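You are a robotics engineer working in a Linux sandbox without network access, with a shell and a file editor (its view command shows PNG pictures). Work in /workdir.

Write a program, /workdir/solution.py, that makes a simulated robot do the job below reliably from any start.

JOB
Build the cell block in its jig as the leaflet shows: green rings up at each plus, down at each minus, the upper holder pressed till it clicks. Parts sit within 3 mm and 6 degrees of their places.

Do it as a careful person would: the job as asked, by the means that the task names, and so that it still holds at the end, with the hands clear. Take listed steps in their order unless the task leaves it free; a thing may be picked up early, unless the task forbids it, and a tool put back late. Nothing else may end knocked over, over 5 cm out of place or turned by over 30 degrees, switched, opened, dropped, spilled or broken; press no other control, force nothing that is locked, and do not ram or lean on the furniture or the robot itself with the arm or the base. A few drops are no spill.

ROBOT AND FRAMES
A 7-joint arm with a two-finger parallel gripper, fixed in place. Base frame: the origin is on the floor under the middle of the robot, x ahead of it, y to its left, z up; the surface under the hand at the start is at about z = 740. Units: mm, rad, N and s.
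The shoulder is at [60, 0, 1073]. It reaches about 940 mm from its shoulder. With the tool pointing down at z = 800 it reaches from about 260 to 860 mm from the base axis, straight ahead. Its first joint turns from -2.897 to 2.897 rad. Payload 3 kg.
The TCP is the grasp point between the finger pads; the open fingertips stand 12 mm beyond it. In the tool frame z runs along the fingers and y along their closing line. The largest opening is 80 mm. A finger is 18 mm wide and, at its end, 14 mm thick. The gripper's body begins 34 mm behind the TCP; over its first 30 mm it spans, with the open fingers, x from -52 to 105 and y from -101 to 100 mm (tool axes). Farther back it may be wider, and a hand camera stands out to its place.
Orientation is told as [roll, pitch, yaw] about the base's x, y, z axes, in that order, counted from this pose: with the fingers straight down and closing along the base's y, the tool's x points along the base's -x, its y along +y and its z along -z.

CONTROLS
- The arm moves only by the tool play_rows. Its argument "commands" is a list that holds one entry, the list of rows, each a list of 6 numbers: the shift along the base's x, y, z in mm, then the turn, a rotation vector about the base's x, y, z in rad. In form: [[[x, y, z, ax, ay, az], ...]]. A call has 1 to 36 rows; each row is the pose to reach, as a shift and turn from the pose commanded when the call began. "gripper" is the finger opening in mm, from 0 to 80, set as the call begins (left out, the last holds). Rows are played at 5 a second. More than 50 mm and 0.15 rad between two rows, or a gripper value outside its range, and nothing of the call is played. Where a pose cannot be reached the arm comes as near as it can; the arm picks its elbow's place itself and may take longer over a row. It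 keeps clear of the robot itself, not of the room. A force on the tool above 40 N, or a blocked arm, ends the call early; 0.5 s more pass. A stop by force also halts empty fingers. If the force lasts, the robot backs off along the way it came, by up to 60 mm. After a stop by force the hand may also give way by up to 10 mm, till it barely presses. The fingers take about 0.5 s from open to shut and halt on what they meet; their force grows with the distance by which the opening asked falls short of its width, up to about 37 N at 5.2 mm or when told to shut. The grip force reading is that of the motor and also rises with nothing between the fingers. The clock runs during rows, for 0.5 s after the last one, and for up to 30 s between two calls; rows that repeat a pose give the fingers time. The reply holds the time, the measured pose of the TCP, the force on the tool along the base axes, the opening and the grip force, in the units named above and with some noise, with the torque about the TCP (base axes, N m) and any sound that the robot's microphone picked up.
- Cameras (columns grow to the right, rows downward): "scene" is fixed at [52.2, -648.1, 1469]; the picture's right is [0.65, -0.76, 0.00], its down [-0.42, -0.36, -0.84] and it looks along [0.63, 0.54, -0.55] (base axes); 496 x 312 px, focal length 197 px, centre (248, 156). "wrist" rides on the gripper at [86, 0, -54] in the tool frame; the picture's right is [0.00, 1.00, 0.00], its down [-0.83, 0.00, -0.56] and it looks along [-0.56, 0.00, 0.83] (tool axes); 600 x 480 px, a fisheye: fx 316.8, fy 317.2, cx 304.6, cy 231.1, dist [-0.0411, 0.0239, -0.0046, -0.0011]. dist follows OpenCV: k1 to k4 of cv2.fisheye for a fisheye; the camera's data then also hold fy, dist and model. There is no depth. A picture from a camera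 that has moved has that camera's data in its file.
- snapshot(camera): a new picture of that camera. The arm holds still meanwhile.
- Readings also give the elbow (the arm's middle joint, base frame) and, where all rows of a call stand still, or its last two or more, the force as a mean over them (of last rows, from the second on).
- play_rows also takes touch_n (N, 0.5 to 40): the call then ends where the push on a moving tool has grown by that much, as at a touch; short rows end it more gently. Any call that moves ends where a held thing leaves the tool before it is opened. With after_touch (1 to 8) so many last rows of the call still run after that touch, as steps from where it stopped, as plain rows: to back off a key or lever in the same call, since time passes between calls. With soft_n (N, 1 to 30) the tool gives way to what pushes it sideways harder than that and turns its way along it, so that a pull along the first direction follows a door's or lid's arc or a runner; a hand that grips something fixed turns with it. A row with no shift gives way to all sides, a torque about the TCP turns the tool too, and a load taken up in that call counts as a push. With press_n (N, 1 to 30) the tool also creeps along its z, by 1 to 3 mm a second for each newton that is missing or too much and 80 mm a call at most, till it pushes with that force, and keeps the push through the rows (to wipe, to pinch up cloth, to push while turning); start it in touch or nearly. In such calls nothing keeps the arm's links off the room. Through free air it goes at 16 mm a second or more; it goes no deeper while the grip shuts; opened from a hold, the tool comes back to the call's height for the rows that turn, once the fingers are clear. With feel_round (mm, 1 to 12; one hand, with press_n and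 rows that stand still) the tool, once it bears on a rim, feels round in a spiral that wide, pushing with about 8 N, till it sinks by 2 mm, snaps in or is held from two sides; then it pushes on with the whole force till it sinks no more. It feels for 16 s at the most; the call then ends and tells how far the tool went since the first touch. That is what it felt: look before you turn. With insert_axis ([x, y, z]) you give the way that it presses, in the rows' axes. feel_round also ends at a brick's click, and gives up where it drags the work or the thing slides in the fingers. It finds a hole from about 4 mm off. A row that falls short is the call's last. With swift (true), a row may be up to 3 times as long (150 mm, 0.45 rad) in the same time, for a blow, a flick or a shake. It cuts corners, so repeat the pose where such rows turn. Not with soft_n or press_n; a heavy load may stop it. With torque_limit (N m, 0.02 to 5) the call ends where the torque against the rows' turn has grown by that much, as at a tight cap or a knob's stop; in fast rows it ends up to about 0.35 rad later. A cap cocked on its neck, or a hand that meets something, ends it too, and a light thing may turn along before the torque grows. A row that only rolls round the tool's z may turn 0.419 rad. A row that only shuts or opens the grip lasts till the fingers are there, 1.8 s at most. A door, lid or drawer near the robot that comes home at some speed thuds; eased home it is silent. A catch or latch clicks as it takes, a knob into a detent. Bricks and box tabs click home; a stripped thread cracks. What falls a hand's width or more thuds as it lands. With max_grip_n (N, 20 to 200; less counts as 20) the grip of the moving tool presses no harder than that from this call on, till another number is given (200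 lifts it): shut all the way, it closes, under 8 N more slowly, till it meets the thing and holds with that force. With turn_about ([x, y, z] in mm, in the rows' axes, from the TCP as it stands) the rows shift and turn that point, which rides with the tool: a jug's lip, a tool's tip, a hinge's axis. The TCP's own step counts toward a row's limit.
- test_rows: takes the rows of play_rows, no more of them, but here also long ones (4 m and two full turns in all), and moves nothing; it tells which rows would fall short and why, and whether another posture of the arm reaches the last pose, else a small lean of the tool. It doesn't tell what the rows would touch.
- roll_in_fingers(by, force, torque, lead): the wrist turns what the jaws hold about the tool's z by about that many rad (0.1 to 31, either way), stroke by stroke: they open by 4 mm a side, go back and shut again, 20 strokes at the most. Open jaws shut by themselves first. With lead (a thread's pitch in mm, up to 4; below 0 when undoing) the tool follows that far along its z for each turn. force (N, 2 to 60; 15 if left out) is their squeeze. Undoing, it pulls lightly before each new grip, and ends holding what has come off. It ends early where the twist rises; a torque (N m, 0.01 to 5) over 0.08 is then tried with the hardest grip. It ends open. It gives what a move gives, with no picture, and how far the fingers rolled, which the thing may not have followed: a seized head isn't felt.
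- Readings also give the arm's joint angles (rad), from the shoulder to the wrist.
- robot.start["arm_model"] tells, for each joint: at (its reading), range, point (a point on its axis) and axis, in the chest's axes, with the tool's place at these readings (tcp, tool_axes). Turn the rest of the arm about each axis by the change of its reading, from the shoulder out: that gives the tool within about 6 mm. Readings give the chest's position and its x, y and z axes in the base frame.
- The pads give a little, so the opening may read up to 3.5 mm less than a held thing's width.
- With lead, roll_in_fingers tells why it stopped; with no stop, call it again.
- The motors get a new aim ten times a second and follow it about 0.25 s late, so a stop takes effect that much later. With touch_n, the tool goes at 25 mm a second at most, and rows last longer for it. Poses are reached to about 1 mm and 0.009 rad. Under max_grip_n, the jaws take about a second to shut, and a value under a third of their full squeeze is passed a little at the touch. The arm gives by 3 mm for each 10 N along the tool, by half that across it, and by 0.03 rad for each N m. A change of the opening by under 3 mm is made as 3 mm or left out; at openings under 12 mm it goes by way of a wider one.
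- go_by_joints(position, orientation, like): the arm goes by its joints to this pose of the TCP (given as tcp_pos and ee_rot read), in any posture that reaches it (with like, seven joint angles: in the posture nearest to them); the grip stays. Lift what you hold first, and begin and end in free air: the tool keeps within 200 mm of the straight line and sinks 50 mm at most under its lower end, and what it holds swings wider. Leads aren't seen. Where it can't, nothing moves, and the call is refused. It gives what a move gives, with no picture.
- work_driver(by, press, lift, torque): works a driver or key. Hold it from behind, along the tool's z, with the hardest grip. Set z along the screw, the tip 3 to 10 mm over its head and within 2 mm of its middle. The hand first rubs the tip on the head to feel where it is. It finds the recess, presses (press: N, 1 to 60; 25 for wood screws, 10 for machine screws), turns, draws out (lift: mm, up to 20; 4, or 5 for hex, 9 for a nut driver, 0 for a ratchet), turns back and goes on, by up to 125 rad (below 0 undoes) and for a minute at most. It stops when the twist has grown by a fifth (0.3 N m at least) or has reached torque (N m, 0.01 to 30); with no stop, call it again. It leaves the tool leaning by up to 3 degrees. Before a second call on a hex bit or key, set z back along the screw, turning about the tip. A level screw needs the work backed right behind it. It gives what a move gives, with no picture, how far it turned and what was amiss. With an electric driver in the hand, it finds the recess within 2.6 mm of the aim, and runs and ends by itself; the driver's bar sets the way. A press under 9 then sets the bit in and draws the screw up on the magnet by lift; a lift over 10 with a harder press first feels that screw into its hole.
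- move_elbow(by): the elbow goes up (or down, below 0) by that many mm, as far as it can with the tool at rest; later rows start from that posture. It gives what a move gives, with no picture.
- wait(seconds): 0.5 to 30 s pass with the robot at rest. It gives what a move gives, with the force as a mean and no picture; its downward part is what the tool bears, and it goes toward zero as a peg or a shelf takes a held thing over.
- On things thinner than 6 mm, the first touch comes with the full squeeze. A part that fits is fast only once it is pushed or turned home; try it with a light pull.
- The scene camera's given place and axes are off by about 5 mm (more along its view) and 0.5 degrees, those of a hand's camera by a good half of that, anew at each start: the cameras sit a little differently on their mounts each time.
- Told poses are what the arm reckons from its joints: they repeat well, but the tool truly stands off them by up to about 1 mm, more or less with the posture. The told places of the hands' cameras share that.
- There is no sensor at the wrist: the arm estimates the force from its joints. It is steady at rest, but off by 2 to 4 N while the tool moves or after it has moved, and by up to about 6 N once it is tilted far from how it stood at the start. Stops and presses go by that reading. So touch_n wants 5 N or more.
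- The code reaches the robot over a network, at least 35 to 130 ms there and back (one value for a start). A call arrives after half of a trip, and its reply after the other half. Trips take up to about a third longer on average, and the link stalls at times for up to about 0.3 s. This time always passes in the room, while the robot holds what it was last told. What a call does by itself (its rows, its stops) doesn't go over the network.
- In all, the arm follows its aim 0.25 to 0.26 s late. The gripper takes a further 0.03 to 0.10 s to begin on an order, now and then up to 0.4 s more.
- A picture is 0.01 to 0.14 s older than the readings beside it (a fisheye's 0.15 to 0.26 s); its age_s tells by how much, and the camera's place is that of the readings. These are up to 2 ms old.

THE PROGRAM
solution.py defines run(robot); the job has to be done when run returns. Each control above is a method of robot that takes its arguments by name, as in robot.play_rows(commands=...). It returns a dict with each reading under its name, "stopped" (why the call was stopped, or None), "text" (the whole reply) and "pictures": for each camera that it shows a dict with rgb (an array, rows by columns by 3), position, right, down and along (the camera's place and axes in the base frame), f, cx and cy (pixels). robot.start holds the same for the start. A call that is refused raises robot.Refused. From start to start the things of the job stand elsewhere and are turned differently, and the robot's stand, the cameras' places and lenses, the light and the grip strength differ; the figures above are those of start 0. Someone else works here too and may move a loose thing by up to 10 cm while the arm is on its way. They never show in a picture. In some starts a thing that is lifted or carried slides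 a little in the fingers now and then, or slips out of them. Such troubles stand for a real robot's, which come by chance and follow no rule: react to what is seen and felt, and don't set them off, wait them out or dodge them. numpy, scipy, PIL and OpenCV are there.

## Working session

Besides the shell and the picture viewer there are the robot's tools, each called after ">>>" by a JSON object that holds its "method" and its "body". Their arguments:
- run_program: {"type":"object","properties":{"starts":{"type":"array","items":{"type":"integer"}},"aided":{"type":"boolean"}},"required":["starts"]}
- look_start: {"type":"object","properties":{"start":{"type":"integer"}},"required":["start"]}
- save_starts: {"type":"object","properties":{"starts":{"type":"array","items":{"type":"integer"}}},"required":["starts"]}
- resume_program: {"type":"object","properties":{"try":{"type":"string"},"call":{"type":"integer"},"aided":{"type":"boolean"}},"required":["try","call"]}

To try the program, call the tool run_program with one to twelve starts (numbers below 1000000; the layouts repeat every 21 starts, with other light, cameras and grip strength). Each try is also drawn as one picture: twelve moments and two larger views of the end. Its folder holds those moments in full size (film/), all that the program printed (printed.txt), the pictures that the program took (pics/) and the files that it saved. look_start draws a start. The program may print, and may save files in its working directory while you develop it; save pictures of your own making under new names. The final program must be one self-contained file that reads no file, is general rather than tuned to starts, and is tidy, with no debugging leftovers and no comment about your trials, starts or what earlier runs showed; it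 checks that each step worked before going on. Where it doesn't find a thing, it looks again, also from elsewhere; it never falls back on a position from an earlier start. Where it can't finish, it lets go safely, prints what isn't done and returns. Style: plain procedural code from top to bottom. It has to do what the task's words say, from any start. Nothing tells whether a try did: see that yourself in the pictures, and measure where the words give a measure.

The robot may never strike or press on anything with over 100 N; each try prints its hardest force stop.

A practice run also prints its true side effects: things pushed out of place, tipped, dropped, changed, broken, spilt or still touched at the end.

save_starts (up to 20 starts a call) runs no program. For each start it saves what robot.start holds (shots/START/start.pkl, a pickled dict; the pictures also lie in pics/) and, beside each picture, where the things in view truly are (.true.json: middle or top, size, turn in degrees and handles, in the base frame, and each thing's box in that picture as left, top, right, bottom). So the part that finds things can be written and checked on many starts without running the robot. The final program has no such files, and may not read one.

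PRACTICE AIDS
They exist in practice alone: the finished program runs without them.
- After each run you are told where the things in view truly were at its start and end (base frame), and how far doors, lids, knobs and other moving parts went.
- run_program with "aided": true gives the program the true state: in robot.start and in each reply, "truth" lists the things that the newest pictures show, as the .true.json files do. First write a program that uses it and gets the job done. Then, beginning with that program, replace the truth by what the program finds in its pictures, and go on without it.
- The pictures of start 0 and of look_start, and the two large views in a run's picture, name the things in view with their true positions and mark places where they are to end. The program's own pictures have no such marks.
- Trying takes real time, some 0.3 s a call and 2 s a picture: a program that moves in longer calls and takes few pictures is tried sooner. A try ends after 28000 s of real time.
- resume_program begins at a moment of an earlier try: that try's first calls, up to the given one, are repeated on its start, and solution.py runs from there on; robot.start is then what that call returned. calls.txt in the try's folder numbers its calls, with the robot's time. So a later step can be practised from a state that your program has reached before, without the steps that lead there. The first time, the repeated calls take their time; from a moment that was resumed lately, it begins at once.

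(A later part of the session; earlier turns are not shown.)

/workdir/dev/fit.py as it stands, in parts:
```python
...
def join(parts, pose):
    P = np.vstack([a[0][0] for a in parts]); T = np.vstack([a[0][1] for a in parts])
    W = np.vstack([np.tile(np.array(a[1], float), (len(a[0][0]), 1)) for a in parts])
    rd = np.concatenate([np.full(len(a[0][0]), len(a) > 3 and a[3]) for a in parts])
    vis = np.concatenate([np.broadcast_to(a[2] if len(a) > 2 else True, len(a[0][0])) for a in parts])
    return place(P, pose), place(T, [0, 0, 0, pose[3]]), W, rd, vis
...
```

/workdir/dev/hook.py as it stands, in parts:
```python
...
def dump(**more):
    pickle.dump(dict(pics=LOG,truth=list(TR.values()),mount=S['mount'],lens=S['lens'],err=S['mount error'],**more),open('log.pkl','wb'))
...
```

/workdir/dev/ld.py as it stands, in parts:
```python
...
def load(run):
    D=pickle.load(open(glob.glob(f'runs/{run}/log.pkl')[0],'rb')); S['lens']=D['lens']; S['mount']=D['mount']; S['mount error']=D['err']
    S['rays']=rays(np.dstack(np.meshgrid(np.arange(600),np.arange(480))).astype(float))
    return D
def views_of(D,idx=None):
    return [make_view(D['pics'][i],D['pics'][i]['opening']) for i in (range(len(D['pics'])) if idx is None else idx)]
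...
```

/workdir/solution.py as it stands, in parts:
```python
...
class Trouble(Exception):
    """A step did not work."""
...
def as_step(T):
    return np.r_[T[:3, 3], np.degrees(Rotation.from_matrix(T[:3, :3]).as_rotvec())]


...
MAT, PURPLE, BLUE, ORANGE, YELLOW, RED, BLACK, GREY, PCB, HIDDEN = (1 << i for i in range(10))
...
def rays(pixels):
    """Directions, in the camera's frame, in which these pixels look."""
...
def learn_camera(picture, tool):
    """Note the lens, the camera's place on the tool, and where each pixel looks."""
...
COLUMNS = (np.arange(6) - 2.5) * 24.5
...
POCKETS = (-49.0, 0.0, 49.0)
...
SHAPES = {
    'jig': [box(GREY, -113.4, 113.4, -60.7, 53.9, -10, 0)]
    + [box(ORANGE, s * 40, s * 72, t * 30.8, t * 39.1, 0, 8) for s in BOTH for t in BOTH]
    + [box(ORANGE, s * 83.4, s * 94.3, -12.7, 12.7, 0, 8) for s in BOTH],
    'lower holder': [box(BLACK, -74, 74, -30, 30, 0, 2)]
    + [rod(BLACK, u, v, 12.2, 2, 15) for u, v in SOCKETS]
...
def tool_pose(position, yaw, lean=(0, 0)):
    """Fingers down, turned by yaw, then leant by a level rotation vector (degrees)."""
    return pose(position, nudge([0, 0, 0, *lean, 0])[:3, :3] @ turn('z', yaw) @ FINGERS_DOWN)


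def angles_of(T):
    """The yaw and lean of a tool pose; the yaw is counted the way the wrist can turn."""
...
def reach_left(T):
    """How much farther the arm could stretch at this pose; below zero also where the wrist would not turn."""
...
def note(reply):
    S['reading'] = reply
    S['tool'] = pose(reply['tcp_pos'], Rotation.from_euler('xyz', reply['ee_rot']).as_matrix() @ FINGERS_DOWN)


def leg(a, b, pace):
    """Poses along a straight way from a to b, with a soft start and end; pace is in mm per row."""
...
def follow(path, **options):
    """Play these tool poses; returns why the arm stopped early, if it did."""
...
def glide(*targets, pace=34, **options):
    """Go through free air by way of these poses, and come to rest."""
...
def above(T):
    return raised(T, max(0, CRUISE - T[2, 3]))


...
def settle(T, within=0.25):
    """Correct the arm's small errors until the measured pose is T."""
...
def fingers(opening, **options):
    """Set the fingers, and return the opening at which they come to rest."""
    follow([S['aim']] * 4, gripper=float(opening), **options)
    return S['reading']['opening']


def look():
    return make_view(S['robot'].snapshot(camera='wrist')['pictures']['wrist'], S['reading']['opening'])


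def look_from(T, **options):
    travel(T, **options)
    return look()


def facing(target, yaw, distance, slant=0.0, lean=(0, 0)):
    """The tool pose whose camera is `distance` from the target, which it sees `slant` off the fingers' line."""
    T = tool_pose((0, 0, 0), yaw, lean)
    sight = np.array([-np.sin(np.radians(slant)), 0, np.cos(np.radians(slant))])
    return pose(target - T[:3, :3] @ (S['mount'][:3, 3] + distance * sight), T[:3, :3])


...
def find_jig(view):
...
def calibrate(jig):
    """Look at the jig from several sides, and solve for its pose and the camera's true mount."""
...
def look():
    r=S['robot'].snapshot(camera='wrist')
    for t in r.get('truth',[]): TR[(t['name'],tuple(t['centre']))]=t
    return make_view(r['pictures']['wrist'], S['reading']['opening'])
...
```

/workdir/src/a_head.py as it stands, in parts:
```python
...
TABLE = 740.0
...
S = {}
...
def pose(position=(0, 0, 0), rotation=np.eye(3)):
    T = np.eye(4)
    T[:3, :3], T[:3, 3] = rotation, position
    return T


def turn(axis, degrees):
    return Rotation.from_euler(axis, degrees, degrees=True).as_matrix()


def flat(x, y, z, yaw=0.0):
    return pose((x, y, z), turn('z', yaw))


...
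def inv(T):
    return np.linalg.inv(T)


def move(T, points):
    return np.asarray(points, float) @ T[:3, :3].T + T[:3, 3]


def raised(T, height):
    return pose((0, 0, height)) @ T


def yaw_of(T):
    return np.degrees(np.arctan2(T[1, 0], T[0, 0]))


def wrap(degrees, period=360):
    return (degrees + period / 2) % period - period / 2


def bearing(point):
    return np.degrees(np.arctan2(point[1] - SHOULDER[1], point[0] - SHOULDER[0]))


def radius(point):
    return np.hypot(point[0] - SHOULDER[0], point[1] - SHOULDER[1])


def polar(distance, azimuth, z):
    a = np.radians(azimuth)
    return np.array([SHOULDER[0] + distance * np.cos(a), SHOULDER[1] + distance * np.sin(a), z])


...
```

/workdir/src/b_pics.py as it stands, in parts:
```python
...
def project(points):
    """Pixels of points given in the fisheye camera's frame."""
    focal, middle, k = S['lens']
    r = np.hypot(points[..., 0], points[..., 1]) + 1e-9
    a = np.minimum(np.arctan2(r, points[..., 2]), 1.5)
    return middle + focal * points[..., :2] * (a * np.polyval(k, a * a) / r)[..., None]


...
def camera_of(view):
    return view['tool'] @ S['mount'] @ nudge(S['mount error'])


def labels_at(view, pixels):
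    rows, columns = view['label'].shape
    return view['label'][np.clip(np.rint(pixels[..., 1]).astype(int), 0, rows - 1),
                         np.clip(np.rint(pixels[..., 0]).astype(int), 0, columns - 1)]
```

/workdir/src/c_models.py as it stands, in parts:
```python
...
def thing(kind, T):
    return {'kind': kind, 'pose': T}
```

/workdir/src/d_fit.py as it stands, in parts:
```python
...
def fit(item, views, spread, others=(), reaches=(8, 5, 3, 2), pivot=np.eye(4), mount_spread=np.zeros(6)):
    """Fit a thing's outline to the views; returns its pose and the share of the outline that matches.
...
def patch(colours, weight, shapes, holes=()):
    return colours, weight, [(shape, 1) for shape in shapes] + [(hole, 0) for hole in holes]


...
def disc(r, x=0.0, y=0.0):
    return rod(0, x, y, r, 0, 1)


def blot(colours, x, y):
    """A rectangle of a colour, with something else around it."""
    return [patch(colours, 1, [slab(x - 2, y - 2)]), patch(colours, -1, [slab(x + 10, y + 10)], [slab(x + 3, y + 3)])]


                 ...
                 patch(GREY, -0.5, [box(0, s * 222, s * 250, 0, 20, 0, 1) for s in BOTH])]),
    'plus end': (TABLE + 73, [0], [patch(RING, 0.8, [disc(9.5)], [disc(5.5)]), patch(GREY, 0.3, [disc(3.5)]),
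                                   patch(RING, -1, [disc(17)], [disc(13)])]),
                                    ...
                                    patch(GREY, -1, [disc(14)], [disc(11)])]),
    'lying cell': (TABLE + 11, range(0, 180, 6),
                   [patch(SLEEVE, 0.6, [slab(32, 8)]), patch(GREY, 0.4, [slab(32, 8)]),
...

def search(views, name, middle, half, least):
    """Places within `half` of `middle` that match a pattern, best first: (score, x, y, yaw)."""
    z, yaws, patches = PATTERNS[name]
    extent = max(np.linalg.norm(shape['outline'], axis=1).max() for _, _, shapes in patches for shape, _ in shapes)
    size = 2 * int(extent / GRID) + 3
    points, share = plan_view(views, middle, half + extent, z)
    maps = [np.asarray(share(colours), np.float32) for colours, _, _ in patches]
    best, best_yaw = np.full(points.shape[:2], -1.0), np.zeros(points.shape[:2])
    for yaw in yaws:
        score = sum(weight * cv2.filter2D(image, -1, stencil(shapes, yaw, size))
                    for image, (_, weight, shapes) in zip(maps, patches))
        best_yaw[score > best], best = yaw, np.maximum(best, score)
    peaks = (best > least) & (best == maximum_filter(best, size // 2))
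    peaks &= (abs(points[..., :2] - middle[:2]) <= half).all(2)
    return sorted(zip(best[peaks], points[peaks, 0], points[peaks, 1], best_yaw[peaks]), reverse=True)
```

```bash
cd /workdir; python - <<'E'
p='src/d_fit.py'; s=open(p).read()
old=s[s.index("    'lying cell'"):s.index("}\n\n\ndef search")]
s=s.replace(old,"""    'lying cell': (TABLE + 11, range(0, 180, 6), blot(PURPLE, 35, 10)),\n""")
s=s.replace("""[patch(RING, 0.8, [disc(9.5)], [disc(5.5)]), patch(GREY, 0.3, [disc(3.5)]),""","""[patch(RING, 1, [disc(9.5)], [disc(5.5)]), patch(GREY, 0.3, [disc(3.5)]),""")
open(p,'w').write(s)
E
cat >> src/f_find.py <<'E'

def known(kind, placed=None):
    return [item for item in S['things'] if item['kind'] == kind and placed in (None, 'placed' in item)]


def nearby(item, distance=170):
    """The other things that may hide this one."""
    return [other for other in S['things'] if other is not item and other['kind'] != 'leaflet'
            and np.linalg.norm(other['pose'][:2, 3] - item['pose'][:2, 3]) < distance]


def best_views(views, point, count=3):
    """The views that show a point from nearest by."""
    showing = [view for view in views if labels_at(view, project(move(inv(camera_of(view)), point))) != HIDDEN]
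    return sorted(showing, key=lambda view: np.linalg.norm(camera_of(view)[:3, 3] - point))[:count]


def refit(item, views, shift=4.0, reaches=(8, 5, 3, 2), others=None):
    """Fit a thing that rests on something: it is free to shift and turn, hardly to rise or tilt."""
    level = pose(rotation=item['pose'][:3, :3].T)
    if item['kind'] == 'cell' and abs(item['pose'][2, 2]) > 0.7:
        spread, level = [shift, shift, 3, 0.7, 0.7, 0], level @ pose((0, 0, 35))
    else:
        spread = [shift, shift, 0.7, 0.2, 0.2, shift]
    return fit(item, views, spread, nearby(item) if others is None else others, reaches, level)


def guesses(pattern, x, y, yaw):
    """The kind of thing and the poses that a match of a pattern stands for."""
    if pattern.endswith('end'):
        return 'cell', [pose((x, y, TABLE + 38), turn('x', 0 if pattern == 'plus end' else 180))]
    if pattern == 'lying cell':
        return 'cell', [flat(x, y, TABLE + 10.5, yaw + a) @ pose(rotation=turn('y', 90)) for a in (0, 180)]
    if pattern == 'stand':
        return 'board', [flat(x, y, TABLE + 7.5, yaw + a) @ pose((0, d, 0)) for a in (0, 180) for d in (-17, 0, 17)]
    return pattern, [flat(x, y, TABLE, yaw)]


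def add_things(pattern, views, wanted, least):
    """Add up to `wanted` things that match a pattern and whose outline confirms it."""
    jig = S['jig']['pose']
    for _, x, y, yaw in search(views, pattern, polar(600, bearing(jig[:3, 3]) - 8, 0), 640, least)[:wanted + 8]:
        u, v, _ = move(inv(jig), (x, y, 0))
        if wanted <= 0 or radius((x, y)) > 1000 or (abs(u) < 80 and abs(v) < 32):
            continue
        kind, poses = guesses(pattern, x, y, yaw)
        showing = best_views(views, poses[0][:3, 3])
        T, share = max((refit(thing(kind, T), showing) for T in poses), key=lambda result: result[1])
        if share > 0.4 and all(np.linalg.norm(T[:2, 3] - other['pose'][:2, 3]) > 15 for other in known(kind)):
            S['things'].append(thing(kind, T))
            wanted -= 1


def take_stock():
    """Survey the bench and list anew all that is not yet built in."""
    jig = S['jig']
    views = survey(jig)
    S['things'] = [item for item in S['things'] if 'placed' in item]
    S['things'] += [thing('leaflet', flat(x, y, TABLE, yaw) @ pose(rotation=turn('x', -30))) for _, x, y, yaw
                    in search(views, 'leaflet', polar(850, bearing(jig['pose'][:3, 3]) - 5, 0), 200, 0.6)[:1]]
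    add_things('caddy', views, 2, 0.4)
    for pattern, least in (('plus end', 0.42), ('minus end', 0.6), ('lying cell', 0.25)):
        add_things(pattern, views, 12 - len(known('cell')), least)
    for pattern, kind, count in (('lower holder',) * 2 + (1,), ('upper holder',) * 2 + (1,),
                                 ('stand', 'board', 1), ('plate', 'plate', 3)):
        add_things(pattern, views, count - len(known(kind)), 0.45)
    for board in known('board', placed=False):
        S['stand'] = thing('stand', raised(board['pose'], -7.5))
    S['things'] += [S['stand']] if 'stand' in S else []

E
python - <<'E'
p='/workdir/src/f_find.py'; s=open(p).read()
s=s.replace('''    jig = S['jig']['pose']
    for _, x''','''    jig = S['jig']['pose']
    if wanted <= 0:
        return
    for _, x''')
open(p,'w').write(s)
E
cat > dev/t14.py <<'E'
exec(open('/workdir/dev/ld.py').read())
C=pickle.load(open('dev/cal.pkl','rb')); ST={}
_r=refit; SH=[]
def refit(it,*a,**k):
    r=_r(it,*a,**k); SH.append((it['kind'][:3],round(float(r[1]),2))); return r
for s in (0,2,6,13,15,16):
    D=load(f'009_start{s}'); V=views_of(D); S['mount error'],J=C[s]; S['jig']=dict(thing('jig',J),placed=True); S['things']=[S['jig']]
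    survey=lambda j:V[1:]; t=time.time(); SH.clear(); take_stock(); print(s,round(time.time()-t),' '.join(f'{a}{b}' for a,b in SH))
    ST[s]=S['things']
    for k in ('cell','board'):
        E=[]
        for it in known(k):
            c=it['pose'][:3,3] if k=='cell' else move(it['pose'],(0,0,33)); t=min(D['truth'],key=lambda t:np.linalg.norm(c-t['centre'])); 
            E.append([*(c-t['centre']),np.degrees(np.arccos(np.clip(it['pose'][2,2],-1,1)))-t['tilt'],wrap(yaw_of(it['pose'])-t['yaw']) if k=='board' else 0])
        E=np.array(E); print('   ',k,len(E),E.mean(0),E.std(0))
pickle.dump(ST,open('dev/things.pkl','wb'))
E
python dev/t14.py
```

```text
0 20 cad0.79 cad0.73 cel0.73 cel0.64 cel0.73 cel0.72 cel0.76 cel0.75 cel0.71 cel0.67 cel0.62 cel0.7 cel0.64 cel0.75 low0.95 upp0.94 boa0.68 boa0.68 boa0.13 boa0.08 boa0.64 boa0.64 pla0.98 pla0.97 pla0.96
    cell 12 [ 0.51  0.4   0.19 -0.04  0.  ] [0.67 0.38 0.93 0.81 0.  ]
    board 1 [ -0.13   0.45  -1.4    0.57 179.9 ] [0. 0. 0. 0. 0.]
2 17 cad0.67 cad0.69 cel0.75 cel0.77 cel0.77 cel0.79 cel0.84 cel0.72 cel0.83 cel0.74 cel0.78 cel0.66 cel0.71 cel0.73 low0.94 upp0.94 boa0.63 boa0.63 boa0.08 boa0.04 boa0.71 boa0.71 pla0.97 pla0.93 pla0.95
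    cell 12 [ 0.02  2.04  0.35 -0.42  0.  ] [1.1  0.59 1.16 1.03 0.  ]
    board 1 [-2.21  1.85  0.1   0.47  0.01] [0. 0. 0. 0. 0.]
6 17 cad0.72 cad0.72 cel0.69 cel0.73 cel0.76 cel0.78 cel0.7 cel0.79 cel0.58 cel0.69 cel0.77 cel0.73 cel0.72 cel0.73 low0.96 upp0.94 boa0.71 boa0.71 boa0.1 boa0.07 boa0.78 boa0.77 pla0.97 pla0.96 pla0.94
    cell 12 [ 0.86 -0.07  0.07 -0.33  0.  ] [0.69 0.38 0.59 0.94 0.  ]
    board 1 [ 1.16 -0.19 -0.83  0.57 -0.41] [0. 0. 0. 0. 0.]
13 16 cad0.7 cad0.65 cel0.72 cel0.7 cel0.8 cel0.81 cel0.73 cel0.77 cel0.79 cel0.71 cel0.63 cel0.65 cel0.74 cel0.71 cel0.3 low0.95 upp0.95 boa0.7 boa0.7 boa0.1 boa0.08 boa0.77 boa0.77 pla0.95 pla0.97 pla0.97
    cell 12 [-0.13  0.84  0.45 -0.17  0.  ] [0.71 0.51 0.9  0.97 0.  ]
    board 1 [-1.15  0.07 -0.69  0.57 -0.22] [0. 0. 0. 0. 0.]
15 16 cad0.78 cad0.8 cel0.79 cel0.77 cel0.76 cel0.62 cel0.68 cel0.76 cel0.53 cel0.73 cel0.63 cel0.68 cel0.63 cel0.65 low0.96 upp0.94 boa0.63 boa0.63 boa0.11 boa0.06 boa0.63 boa0.63 pla0.97 pla0.96 pla0.94
    cell 12 [-0.55 -0.56  0.27 -0.28  0.  ] [0.49 0.47 0.9  1.18 0.  ]
    board 1 [-1.29  0.   -1.69  0.81 -0.21] [0. 0. 0. 0. 0.]
16 18 cad0.77 cad0.76 cel0.81 cel0.75 cel0.76 cel0.73 cel0.79 cel0.84 cel0.7 cel0.68 cel0.57 cel0.55 cel0.67 cel0.79 low0.93 upp0.95 boa0.13 boa0.5 boa0.5 boa0.44 boa0.44 boa0.21 pla0.97 pla0.97 pla0.96
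    cell 12 [-0.06  0.27  0.11 -0.17  0.  ] [0.36 0.61 0.71 1.02 0.  ]
    board 1 [-0.39  0.36 -1.35  0.31 -0.15] [0. 0. 0. 0. 0.]
```

```bash
cd /workdir; cat > src/g_plan.py <<'E'

# ---------------------------------------------------------------- choosing a grasp

def cloud(kind):
    """Points that fill a thing's shape."""
    clouds = S.setdefault('clouds', {})
    if kind not in clouds:
        points = []
        for part in SHAPES[kind]:
            low, high = np.r_[part['outline'].min(0), part['z'][0]], np.r_[part['outline'].max(0), part['z'][1]]
            axes = [np.linspace(a, b, int((b - a) / 9) + 2) for a, b in zip(low, high)]
            grid = np.stack(np.meshgrid(*axes), -1).reshape(-1, 3)
            edges = part['edges'][:, 0]
            points += [grid[(grid @ part['normals'].T <= part['offsets'] + 0.01).all(1)],
                       edges[(edges[:, 2] > high[2] - 0.01) | (np.arange(len(edges)) % 5 == 0)]]
        clouds[kind] = np.vstack(points)
    return clouds[kind]


def obstacles(middle, without):
    points = np.vstack([move(item['pose'], cloud(item['kind'])) for item in S['things'] if item is not without])
    return points[np.linalg.norm(points[:, :2] - middle[:2], axis=1) < 300]


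def clearance(T, opening, points):
    """The least distance of the hand at T from these points and from the bench."""
    y = opening / 2
    boxes = np.array([[(-9, y, -3), (9, y + 14, 12)], [(-10, y, -34), (10, y + 22, -3)],
                      [(-52, -101, -220), (105, 101, -34)]], float)
    lowest = T[2, 3] + np.minimum(boxes[:, 0] * T[2, :3], boxes[:, 1] * T[2, :3]).sum(1)
    lowest = min(lowest[2], *(lowest[:2] - abs(T[2, 1]) * (2 * y + 22) * (T[2, 1] > 0)))
    p = move(inv(T), points[points[:, 2] > lowest - 12])
    p[:, 1] = abs(p[:, 1])
    gaps = [np.linalg.norm(np.maximum(np.maximum(low - p, p - high), 0), axis=1).min(initial=12) for low, high in boxes]
    return min(*gaps, 4 * (lowest - TABLE))


def grasp(item, point, yaw, tilt, opening, width, cost=0.0, drop=0.0):
    """A way to hold a thing: the tool at a point, tilted about the fingers' closing line.

    `drop` is how far over its seat the thing has to be let go.
    """
    T = tool_pose(point, yaw) @ pose(rotation=turn('y', tilt))
    return {'grip': inv(T) @ item['pose'], 'opening': opening, 'width': width, 'drop': drop,
            'cost': cost + abs(tilt) / 2}


TILTS = (0, 7, -7, 14, -14, 22, -22, 30, -30, 38, -38)


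def grasps(item):
    T, kind = item['pose'], item['kind']
    yaw = yaw_of(T)
    if kind == 'cell':
        top = T[:3, 3] + 35 * T[:3, 2] * np.sign(T[2, 2])
        return ([grasp(item, top - (0, 0, 8), a, tilt, 33, 21) for a in range(0, 360, 15) for tilt in TILTS]
                + [grasp(item, top + (0, 0, 3.5), a, 0, 33, 21, 25, 10) for a in range(0, 360, 15)])
    if kind == 'lower holder':
        return [grasp(item, move(T, (s * 80.2, 0, 74.5)), yaw + 90 * t, tilt, 22, 4.6)
                for s in BOTH for t in BOTH for tilt in TILTS[:5]]
    if kind == 'upper holder':
        return [grasp(item, move(T, (x, 0, 14.5)), yaw + a, tilt, 72, 59.5, abs(x) / 3)
                for x in (0, 24.5, -24.5, 49, -49) for a in (0, 180) for tilt in TILTS[:7]]
    if kind == 'plate':
        return [grasp(item, move(T, (0, 0, 15 + abs(tilt) / 12)), yaw + a, tilt, 20, 0.6)
                for a in (0, 180) for tilt in TILTS]
    return [grasp(item, move(T, (x, 0, 67 + abs(tilt) / 12)), yaw + a, tilt, 22, 1.6, abs(x) / 3, 17)
            for x in (0, 25, -25, 50, -50) for a in (0, 180) for tilt in TILTS]


def rating(T, opening, points):
    """What it costs to put the hand at T; infinite where it cannot go."""
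    if min(reach_left(T), reach_left(above(T))) < 8:
        return np.inf
    gap = clearance(T, opening, points)
    twist = abs(angles_of(T)[0] - bearing(T[:3, 3]) - 30)
    return np.inf if gap < 1.2 else 40 / gap + twist / 60


def best_seat(hold, seats, points):
    """Of the poses that a held thing may end in, the one that suits the hand best: (cost, pose)."""
    return min(((rating(raised(seat, hold['drop']) @ inv(hold['grip']), hold['width'] + 6, points), seat)
                for seat in seats), key=lambda option: option[0])


def choose_grasp(item, seats, options):
    """The best grasp that serves both for picking a thing up and for setting it on one of the seats."""
    here, there = obstacles(item['pose'][:3, 3], item), obstacles(seats[0][:3, 3], item)
    best, choice = np.inf, None
    for hold in sorted(options, key=lambda hold: hold['cost']):
        cost = hold['cost'] + rating(item['pose'] @ inv(hold['grip']), hold['opening'], here)
        if cost + 3 < best:
            cost += best_seat(hold, seats, there)[0]
            if cost < best:
                best, choice = cost, hold
    return choice

E
cat > src/h_hand.py <<'E'

# ---------------------------------------------------------------- picking and placing

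def backed(T, distance):
    return T @ pose((0, 0, -distance))


def locate(item, views, least=0.4):
    """Measure a thing where it is expected."""
    T, share = refit(item, views)
    if share < least:
        raise Trouble(f"the {item['kind']} is not where it was")
    item['pose'] = T


def pick(item, hold):
    """Take a last look at a thing, grip it and lift it."""
    T = item['pose'] @ inv(hold['grip'])
    yaw, *lean = angles_of(T)
    over = facing(T[:3, 3], yaw, 150, 8, lean)
    while reach_left(over) < 8:
        over[:3, 3] = polar(radius(over[:3, 3]) - 10, bearing(over[:3, 3]), over[2, 3])
    views = [look_from(over, gripper=float(hold['opening']))]
    locate(item, views)
    glide(raised(backed(item['pose'] @ inv(hold['grip']), 25), 20))
    locate(item, views + [look()])
    T = item['pose'] @ inv(hold['grip'])
    glide(backed(T, 25))
    settle(backed(T, 25), 0.4)
    glide(T, pace=5, touch_n=12)
    S['held'] = item
    item['hold'] = dict(hold, grip=inv(S['tool']) @ item['pose'])
    width = fingers(0)
    debug('pick', item['kind'], as_step(inv(T) @ S['tool']), 'width', width, S['reading']['gripper_force'])
    if not -4 < width - hold['width'] < 2:
        raise Trouble(f"the fingers missed the {item['kind']}")
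    glide(raised(S['aim'], 25), pace=8)


def measure_grip(item, view):
    """Find how the held thing sits in the fingers."""
    item['pose'] = view['tool'] @ item['hold']['grip']
    T, share = fit(item, [view], [3, 1, 4, 1, 6, 1], (), (10, 6, 3, 2), inv(item['hold']['grip']))
    debug('grip', as_step(inv(view['tool']) @ T @ inv(item['hold']['grip'])), round(share, 2))
    if share < 0.35:
        raise Trouble(f"the {item['kind']} is not in the fingers as it should be")
    item['pose'], item['hold']['grip'] = T, inv(view['tool']) @ T


def set_down(item, base, seats, entry):
    """Carry the held thing to one of its seats (poses on the thing `base`), lower it in and let go.

    `entry` is how far over the seat it may first touch.
    """
    hold = item['hold']
    _, seat = best_seat(hold, [base['pose'] @ seat for seat in seats], obstacles(base['pose'][:3, 3], item))
    seat = inv(base['pose']) @ seat

    def tool_at(height):
        return raised(base['pose'] @ seat, height) @ inv(hold['grip'])

    view = look_from(tool_at(HOVER[item['kind']]))
    measure_grip(item, view)
    T, share = refit(base, [view], 1.0, (4, 3, 2))
    debug('base', as_step(inv(base['pose']) @ T), round(share, 2))
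    if share > 0.4:
        base['pose'] = T
    glide(tool_at(HOVER[item['kind']]), tool_at(entry + 3), pace=12)
    settle(tool_at(entry + 3))
    debug('settled', as_step(inv(tool_at(entry + 3)) @ S['tool']), S['reading']['contact_force'])
    goal = tool_at(hold['drop'])
    stopped = follow(leg(S['aim'], goal, 2) + [goal] * 2, touch_n=9)
    debug('down', stopped, as_step(inv(goal) @ S['tool']), S['reading']['contact_force'])
    fingers(hold['width'] + 6)
    S['held'] = None
    item['pose'] = base['pose'] @ seat
    glide(raised(S['aim'], 25), pace=8)
    glide(raised(S['aim'], 25))
    T, share = refit(item, [look()])
    debug('placed', as_step(inv(item['pose']) @ T), round(share, 2))
    item['pose'], item['placed'] = T, True


HOVER = {'lower holder': 30, 'cell': 85, 'board': 90, 'upper holder': 35, 'plate': 30}

E
cat > dev/hook.py <<'E'

# ---- development hooks
import pickle, time, base64, zlib
LOG=[]; TR={}; CALLS=[0]; RESUME=None
_make_view=make_view
def make_view(picture, opening):
    v=_make_view(picture, opening); q=dict(picture); q['opening']=opening; q['call']=CALLS[0]
    q['things']=pickle.loads(pickle.dumps(S.get('things',[]))); LOG.append(q); v['n']=len(LOG)-1
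    return v
def debug(*a): print(f'[{CALLS[0]} p{len(LOG)-1}]',*a)
class Proxy:
    def __init__(s,r): s.r=r
    def __getattr__(s,k):
        f=getattr(s.r,k)
        if k not in ('play_rows','snapshot','wait','go_by_joints','move_elbow','test_rows'): return f
        def g(**kw):
            r=f(**kw); CALLS[0]+=1
            for t in r.get('truth',[]): TR[(t['name'],tuple(t['centre']))]=t
            S['truth']=r.get('truth',S.get('truth'))
            snd={q:r[q] for q in r if 'sound' in q or 'heard' in q}
            if r.get('stopped') or any(snd.values()): debug('>>',r['stopped'],snd)
            return r
        return g
def dump(**more):
    pickle.dump(dict(pics=LOG,truth=list(TR.values()),mount=S['mount'],lens=S['lens'],err=S['mount error'],things=S.get('things'),**more),open('log.pkl','wb'))
def checkpoint(tag=''):
    pickle.dump({k:v for k,v in S.items() if k not in('robot','rays','clouds')},open(f'state_{CALLS[0]}.pkl','wb')); debug('CHECKPOINT',tag)
def restore(robot):
    S.update(pickle.loads(zlib.decompress(base64.b64decode(RESUME[1])))); CALLS[0]=RESUME[0]
    S['robot']=Proxy(robot); S['rays']=rays(np.dstack(np.meshgrid(np.arange(600),np.arange(480))).astype(float))
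np.set_printoptions(precision=2,suppress=True,linewidth=170)
E
cat > dev/mk.py <<'E'
import sys,glob,base64,zlib
"""mk.py main.py [run call]"""
s=''.join(open(f).read() for f in sorted(glob.glob('/workdir/src/*.py')))+open('/workdir/dev/hook.py').read()
if len(sys.argv)>2:
    d=open(glob.glob(f'/workdir/runs/{sys.argv[2]}*/state_{sys.argv[3]}.pkl')[0],'rb').read()
    s+=f'RESUME=({sys.argv[3]},{base64.b64encode(zlib.compress(d))!r})\n'
open('/workdir/solution.py','w').write(s+open(sys.argv[1]).read())
E
cat > dev/ex3.py <<'E'
def run(robot):
    try:
        if RESUME: restore(robot)
        else:
            S['robot']=Proxy(robot); note(robot.start); S['aim']=S['tool']; learn_camera(robot.start['pictures']['wrist'],S['tool'])
            S['jig']=jig=find_jig(make_view(robot.start['pictures']['wrist'],80)); calibrate(jig); jig['placed']=True; S['things']=[jig]; take_stock()
            checkpoint('stock')
        jig=S['jig']; low=known('lower holder')[0]
        if 'placed' not in low:
            seats=[np.eye(4),flat(0,0,0,180)]
            pick(low,choose_grasp(low,[jig['pose']@s for s in seats],grasps(low))); set_down(low,jig,seats,8)
            if abs(wrap(yaw_of(low['pose'])-yaw_of(jig['pose'])))>90: low['pose']=low['pose']@flat(0,0,0,180)
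            checkpoint('lower')
        order=[(u,v,1) for v in (17.5,-17.5) for u in COLUMNS[0::2]]+[(u,v,-1) for v in (17.5,-17.5) for u in COLUMNS[1::2]]
        for u,v,sign in order[len(known('cell',True)):]:
            cell=min((c for c in known('cell',False) if c['pose'][2,2]*sign>.7),key=lambda c:radius(c['pose'][:3,3]))
            seats=[flat(u,v,36.8,a)@pose(rotation=turn('x',90-90*sign)) for a in range(0,360,15)]
            hold=choose_grasp(cell,[low['pose']@s for s in seats],grasps(cell)); debug('cell',cell['pose'][:3,3],angles_of(cell['pose']@inv(hold['grip'])),hold['drop'])
            pick(cell,hold); set_down(cell,low,seats,13.5); checkpoint('cell')
    finally: dump()
E
python dev/mk.py dev/ex3.py
cat >> dev/ld.py <<'E'
def debug(*a): print(*a)
E
cat > dev/t15.py <<'E'
exec(open('/workdir/dev/ld.py').read())
ST=pickle.load(open('dev/things.pkl','rb'))
for s in ST:
    S['things']=ST[s]; jig=known('jig')[0]; t=time.time(); print(s)
    low=known('lower holder')[0]; seats=[jig['pose']@q for q in (np.eye(4),flat(0,0,0,180))]
    def show(it,h):
        if h is None: print('  ',it['kind'],round(radius(it['pose'][:3,3])),'NONE',end=';'); return
        T=it['pose']@inv(h['grip']); a=angles_of(T); print('  ',it['kind'][:3],round(radius(it['pose'][:3,3])),f"y{a[0]-bearing(T[:3,3]):.0f} t{np.hypot(*a[1:]):.0f} c{h['cost']:.0f}",end=';')
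    show(low,choose_grasp(low,seats,grasps(low))); low['pose']=jig['pose']; low['placed']=1
    order=[(u,v,1) for v in (17.5,-17.5) for u in COLUMNS[0::2]]+[(u,v,-1) for v in (17.5,-17.5) for u in COLUMNS[1::2]]
    for u,v,sign in order:
        cs=[c for c in known('cell',False) if c['pose'][2,2]*sign>.7]
        if not cs: continue
        cell=min(cs,key=lambda c:radius(c['pose'][:3,3])); seats=[low['pose']@flat(u,v,36.8,a)@pose(rotation=turn('x',90-90*sign)) for a in range(0,360,15)]
        show(cell,choose_grasp(cell,seats,grasps(cell))); cell['pose']=seats[0]; cell['placed']=1
    print()
    b=known('board')[0]; seats=[low['pose']@flat(0,0,2,a) for a in (0,180)]; show(b,choose_grasp(b,seats,grasps(b))); b['pose']=seats[0]
    b=known('upper holder')[0]; seats=[low['pose']@flat(0,0,62.5,a) for a in (0,180)]; show(b,choose_grasp(b,seats,grasps(b))); b['pose']=seats[0]
    for p,u in zip(known('plate'),POCKETS):
        seats=[low['pose']@flat(u,0,74.2,a) for a in (0,180)]; show(p,choose_grasp(p,seats,grasps(p))); p['pose']=seats[0]
    print(round(time.time()-t,1))
E
python dev/t15.py
```

```text
0
   low 746 y83 t0 c0;   cel 586 y31 t0 c0;   cel 602 y28 t0 c0;   cel 683 y57 t0 c0;   cel 772 y14 t0 c0;   cel 790 y34 t0 c0;   cel 836 y29 t22 c11;   cel 630 y24 t0 c0;   cel 650 y32 t0 c0;   cel 694 y31 t0 c0;   cel 792 y28 t0 c25;   cell 825 NONE;   cell 850 NONE;
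   board 885 NONE;   upp 697 y55 t0 c16;   pla 675 y118 t0 c0;   pla 515 y-31 t0 c0;   pla 664 y108 t0 c0;6.4
2
   low 746 y-22 t0 c0;   cel 633 y37 t0 c0;   cel 647 y31 t0 c0;   cel 681 y24 t0 c0;   cel 776 y30 t0 c0;   cel 792 y23 t0 c0;   cel 836 y-20 t14 c7;   cel 625 y26 t0 c0;   cel 644 y33 t0 c0;   cel 670 y27 t0 c0;   cell 796 NONE;   cell 816 NONE;   cell 878 NONE;
   board 904 NONE;   upp 725 y36 t0 c0;   pla 762 y43 t0 c0;   pla 466 y112 t0 c0;   pla 527 y106 t0 c0;5.8
6
   low 805 y80 t0 c0;   cel 572 y29 t0 c0;   cel 681 y35 t0 c0;   cel 696 y34 t0 c0;   cel 769 y69 t0 c0;   cel 787 y27 t0 c0;   cel 804 y16 t7 c4;   cel 671 y24 t0 c0;   cel 694 y31 t0 c0;   cel 716 y39 t0 c0;   cel 763 y-76 t0 c25;   cel 786 y-86 t0 c25;   cell 826 NONE;
   boa 784 y117 t0 c0;   upp 750 y96 t0 c0;   pla 854 y145 t30 c15;   pla 748 y109 t0 c0;   pla 865 y160 t38 c19;7.6
13
   low 719 y37 t0 c0;   cel 641 y78 t0 c0;   cel 658 y31 t0 c0;   cel 718 y26 t0 c0;   cel 797 y44 t7 c4;   cell 848 NONE;   cel 627 y29 t0 c0;   cel 659 y22 t0 c0;   cel 702 y36 t0 c0;   cel 739 y-16 t0 c25;   cel 755 y79 t0 c25;   cel 803 y28 t7 c4;
   boa 771 y117 t0 c0;   upp 647 y88 t0 c8;   pla 753 y-74 t22 c11;   pla 583 y-42 t0 c0;   pla 426 y118 t0 c0;7.3
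15
   low 747 y18 t0 c0;   cel 554 y35 t0 c0;   cel 655 y31 t0 c0;   cel 693 y35 t0 c0;   cel 722 y30 t0 c0;   cel 766 y25 t0 c0;   cel 840 y16 t22 c11;   cel 638 y22 t0 c0;   cel 660 y30 t0 c0;   cel 704 y29 t0 c0;   cell 801 NONE;   cell 818 NONE;   cell 865 NONE;
   boa 791 y102 t0 c0;   upp 653 y87 t0 c16;   pla 507 y73 t0 c0;   pla 714 y44 t0 c0;   pla 604 y38 t0 c0;6.2
16
   low 700 y-32 t0 c0;   cel 525 y24 t0 c0;   cel 622 y23 t0 c0;   cel 623 y35 t0 c0;   cel 731 y26 t0 c0;   cel 800 y26 t7 c4;   cell 866 NONE;   cel 627 y31 t0 c0;   cel 660 y24 t0 c0;   cel 702 y22 t0 c0;   cel 733 y-76 t0 c25;   cel 760 y33 t0 c25;   cel 794 y-33 t0 c25;
   boa 843 y144 t38 c19;   upp 688 y23 t0 c0;   plate 878 NONE;   pla 712 y50 t0 c0;   plate 874 NONE;9.0
```

>>> {"method": "run_program", "body": {"starts": [0,16]}}

```text
start 0: the program crashed; ended at 464 s after 262 calls; force stops 0; side effects: none; picture: runs/010_start0/film.png
truly, at the start (base frame, mm): black lower holder middle [749.0, 282.0, 776.0], turned 16.0 degrees; green sensing board middle [703.0, 608.0, 781.0], turned -15.0 degrees; banded cell middle [726.0, -148.0, 781.0], turned 20.0 degrees; banded cell middle [644.0, -8.0, 775.0], turned 143.0 degrees; banded cell middle [726.0, -194.0, 781.0], turned 114.0 degrees; banded cell middle [680.0, -194.0, 781.0], turned 67.0 degrees; banded cell middle [833.0, 10.0, 775.0], turned -86.0 degrees; banded cell middle [572.0, 315.0, 775.0], turned -113.0 degrees; banded cell middle [680.0, -102.0, 781.0], turned -121.0 degrees; banded cell middle [789.0, 387.0, 781.0], turned -152.0 degrees; banded cell middle [776.0, 431.0, 781.0], turned 114.0 degrees; banded cell middle [654.0, 520.0, 775.0], turned -4.0 degrees; banded cell middle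 [732.0, 418.0, 781.0], turned 67.0 degrees; banded cell middle [763.0, 475.0, 781.0], turned 20.0 degrees; tabbed nickel plate middle [602.0, -401.0, 750.0], turned -99.0 degrees; tabbed nickel plate middle [547.0, -166.0, 750.0], turned 130.0 degrees
truly, at the end (base frame, mm): black lower holder middle [596.0, 149.0, 786.0], turned -90.0 degrees; green sensing board middle [703.0, 608.0, 781.0], turned -15.0 degrees; banded cell middle [613.0, 112.0, 787.0], turned 19.0 degrees; banded cell middle [613.0, 211.0, 787.0], turned -127.0 degrees; banded cell middle [614.0, 88.0, 787.0], turned -169.0 degrees; banded cell middle [614.0, 137.0, 787.0], turned 144.0 degrees; banded cell middle [578.0, 211.0, 787.0], turned -71.0 degrees; banded cell middle [613.0, 162.0, 787.0], turned -127.0 degrees; banded cell middle [613.0, 186.0, 787.0], turned -48.0 degrees; banded cell middle [789.0, 387.0, 781.0], turned -152.0 degrees; banded cell middle [427.0, 262.0, 751.0], turned -63.0 degrees; banded cell middle [578.0, 162.0, 787.0], turned -49.0 degrees; banded cell middle [578.0, 186.0, 787.0], turned -99.0 degrees; tabbed nickel plate middle [602.0, -401.0, 750.0], turned -99.0 degrees; tabbed nickel plate middle [547.0, -166.0, 750.0], turned 130.0 degrees; tabbed nickel plate middle [664.0, -277.0, 750.0], turned 84.0 degrees
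 -0.6, 6.2]
[194 p45] placed [ 0.43 -0.27  0.64  0.31 -0.92 -0.  ] 0.93
[194 p45] CHECKPOINT cell
[194 p45] cell [ 681.1  -193.62  781.33] [15.  0. -0.] 0.0
[205 p47] pick cell [ 0.65  0.32 -0.66 -0.01 -0.05 -0.  ] width 20.7 36.8
[208 p48] grip [ 2.01  0.57 -1.61  0.12  0.53  0.39] 0.64
[208 p48] base [ 0.01 -0.2  -0.85 -0.12  0.09 -0.03] 0.44
[214 p48] settled [-0.01 -0.18 -0.27 -0.05  0.09 -0.14] [0.5, -1.0, 0.6]
[215 p48] >> stopped in row 9: the force on the tool changed by as much as was asked; the commanded pose now lies on the row's line, as far along as the tool got {}
[215 p48] down stopped in row 9: the force on the tool changed by as much as was asked; the commanded pose now lies on the row's line, as far along as the tool got [ 0.09  0.52 -2.57 -0.05  0.09 -0.14] [0.6, -0.5, 4.4]
[219 p49] placed [ 0.06  0.04 -0.53  0.22 -1.08  0.  ] 0.94
[219 p49] CHECKPOINT cell
[219 p49] cell [ 726.98 -194.03  782.1 ] [15. -0. -0.] 0.0
[226 p51] pick cell [-0.52  0.4  -0.38 -0.06 -0.06  0.18] width 20.7 36.7
[229 p52] grip [ 2.01  1.08 -1.48 -0.55  2.93  0.29] 0.63
[229 p52] base [ 0.09  0.1   0.11  0.12  0.02 -0.09] 0.63
[231 p52] settled [-0.02 -0.19 -0.07 -0.19  0.08  0.05] [0.4, -1.4, -0.5]
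[232 p52] down None [ 0.19  0.2  -2.09 -0.19  0.08  0.05] [-0.3, -1.0, 7.0]
[236 p53] placed [-0.1   0.64 -0.19 -0.27 -0.98  0.  ] 0.8
[236 p53] CHECKPOINT cell
[236 p53] cell [731.79 418.59 782.82] [90. -0.  0.] 10
[246 p55] pick cell [ 0.69 -0.33 -0.34 -0.22 -0.22  0.33] width 19.8 36.9
[250 p56] grip [ 3.15  0.01 -3.28 -0.89 -1.58  0.23] 0.47
[250 p56] base [ 0.07 -0.01  0.15  0.08  0.04  0.38] 0.64
[257 p56] settled [ 0.69 -0.14  0.09 -0.09 -0.21  0.02] [0.2, -0.8, 1.8]
[258 p56] down None [ 0.61 -0.26  0.79  0.02 -0.21  0.02] [0.8, -0.7, 2.6]
[262 p57] placed [-0.83 -0.81  1.04 -0.42 -1.18  0.  ] 0.82
[262 p57] CHECKPOINT cell
Traceback (most recent call last):
  File "solution.py", line 897, in run
    hold=choose_grasp(cell,[low['pose']@s for s in seats],grasps(cell)); debug('cell',cell['pose'][:3,3],angles_of(cell['pose']@inv(hold['grip'])),hold['drop'])
                                                                                                                                    ~~~~^^^^^^^^
TypeError: 'NoneType' object is not subscriptable

start 16: the program crashed; ended at 304 s after 162 calls; force stops 0; side effects: none; picture: runs/010_start16/film.png
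truly, at the start (base frame, mm): black lower holder middle [729.0, 205.0, 776.0], turned 70.0 degrees; green sensing board middle [719.0, 525.0, 781.0], turned 3.0 degrees; banded cell middle [846.0, -150.0, 775.0], turned -70.0 degrees; banded cell middle [540.0, -213.0, 775.0], turned 101.0 degrees; banded cell middle [711.0, -264.0, 781.0], turned 116.0 degrees; banded cell middle [665.0, -266.0, 781.0], turned 69.0 degrees; banded cell middle [779.0, -136.0, 775.0], turned 82.0 degrees; banded cell middle [623.0, 267.0, 775.0], turned 136.0 degrees; banded cell middle [662.0, -174.0, 781.0], turned -119.0 degrees; banded cell middle [739.0, 339.0, 781.0], turned -160.0 degrees; banded cell middle [807.0, 439.0, 775.0], turned 57.0 degrees; banded cell middle [553.0, 378.0, 775.0], turned -70.0 degrees; banded cell middle [688.0, 379.0, 781.0], turned 59.0 degrees; banded cell middle [727.0, 430.0, 781.0], turned 12.0 degrees; tabbed nickel plate middle [651.0, -400.0, 750.0], turned -165.0 degrees; tabbed nickel plate middle [912.0, -197.0, 750.0], turned 85.0 degrees
truly, at the end (base frame, mm): black lower holder middle [596.0, 101.0, 786.0], turned 90.0 degrees; green sensing board middle [719.0, 525.0, 781.0], turned 3.0 degrees; banded cell middle [578.0, 113.0, 787.0], turned 65.0 degrees; banded cell middle [613.0, 162.0, 787.0], turned -141.0 degrees; banded cell middle [711.0, -264.0, 781.0], turned 116.0 degrees; banded cell middle [665.0, -266.0, 781.0], turned 69.0 degrees; banded cell middle [578.0, 162.0, 787.0], turned 96.0 degrees; banded cell middle [614.0, 63.0, 787.0], turned 122.0 degrees; banded cell middle [662.0, -174.0, 781.0], turned -119.0 degrees; banded cell middle [739.0, 339.0, 781.0], turned -160.0 degrees; banded cell middle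 [807.0, 439.0, 775.0], turned 57.0 degrees; banded cell middle [614.0, 113.0, 787.0], turned -102.0 degrees; banded cell middle [688.0, 379.0, 781.0], turned 59.0 degrees; banded cell middle [727.0, 430.0, 781.0], turned 12.0 degrees; tabbed nickel plate middle [651.0, -400.0, 750.0], turned -165.0 degrees; tabbed nickel plate middle [912.0, -197.0, 750.0], turned 85.0 degrees
.04 -0.3   0.26  0.07 -0.15  0.23] width 20.6 40.0
[85 p24] grip [ 1.75  1.   -0.61  0.15 -0.77 -0.81] 0.73
[85 p24] base [-0.24 -0.25 -0.24 -0.02 -0.09 -0.05] 0.85
[89 p24] settled [-0.08  0.19  0.27  0.2  -0.07  0.13] [-0.8, 0.2, 0.6]
[90 p24] down None [-0.01  0.26 -0.43  0.2  -0.07  0.13] [-1.2, -1.1, 1.6]
[94 p25] placed [ 0.52  0.16 -0.76 -0.13  0.32 -0.  ] 0.83
[94 p25] CHECKPOINT cell
[94 p25] cell [622.61 267.31 774.1 ] [60. -0. -0.] 0.0
[104 p27] pick cell [ 0.1  -0.52  0.23 -0.01  0.29 -0.39] width 20.7 40.0
[107 p28] grip [ 1.33  0.47 -0.12 -0.41 -0.72 -0.26] 0.71
[107 p28] base [ 0.18 -0.01  0.18 -0.01 -0.09 -0.02] 0.69
[114 p28] settled [-0.21 -0.01 -0.7   0.18 -0.07 -0.03] [0.2, -0.7, -0.2]
[115 p28] down None [ 0.07 -0.01 -0.39  0.18 -0.07 -0.03] [-2.3, -1.3, 3.0]
[119 p29] placed [ 0.5  -0.01 -0.51  0.24  0.14  0.  ] 0.86
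[119 p29] CHECKPOINT cell
[119 p29] cell [ 778.66 -136.13  774.65] [15.  0.  0.] 0.0
[126 p31] pick cell [-0.23  0.4  -0.31  0.14  0.15  0.16] width 21.1 40.5
[129 p32] grip [ 1.17  1.16 -0.24 -0.28 -0.13 -1.27] 0.69
[129 p32] base [-0.04  0.17 -0.35 -0.02 -0.03 -0.03] 0.84
[133 p32] settled [ 0.09 -0.09 -0.12 -0.11 -0.06  0.1 ] [-0.9, -1.0, -0.8]
[134 p32] down None [-0.08  0.04 -0.53 -0.33  0.11 -0.02] [-4.3, 0.6, 1.9]
[138 p33] placed [-1.35 -0.32  1.59 -0.15  0.31  0.  ] 0.84
[138 p33] CHECKPOINT cell
[138 p33] cell [ 845.6  -149.95  774.81] [15.    1.81 -6.76] 0.0
[147 p35] pick cell [ 0.19  0.75 -0.44  0.23 -0.09 -0.17] width 20.9 40.0
[150 p36] grip [ 1.27  1.7  -0.63 -0.16 -0.85 -0.11] 0.69
[150 p36] base [ 0.44  0.26  0.51 -0.09 -0.02 -0.04] 0.87
[157 p36] settled [-0.07 -0.4  -0.12  0.03  0.04  0.08] [-0.8, -2.1, 0.2]
[158 p36] down None [-0.34  0.34 -0.1  -0.08  0.04  0.08] [-0.5, -1.9, 1.0]
[162 p37] placed [ 0.8  -0.16 -0.79  0.05 -0.58  0.  ] 0.86
[162 p37] CHECKPOINT cell
Traceback (most recent call last):
  File "solution.py", line 897, in run
    hold=choose_grasp(cell,[low['pose']@s for s in seats],grasps(cell)); debug('cell',cell['pose'][:3,3],angles_of(cell['pose']@inv(hold['grip'])),hold['drop'])
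                                                                                                                                    ~~~~^^^^^^^^
TypeError: 'NoneType' object is not subscriptable
```

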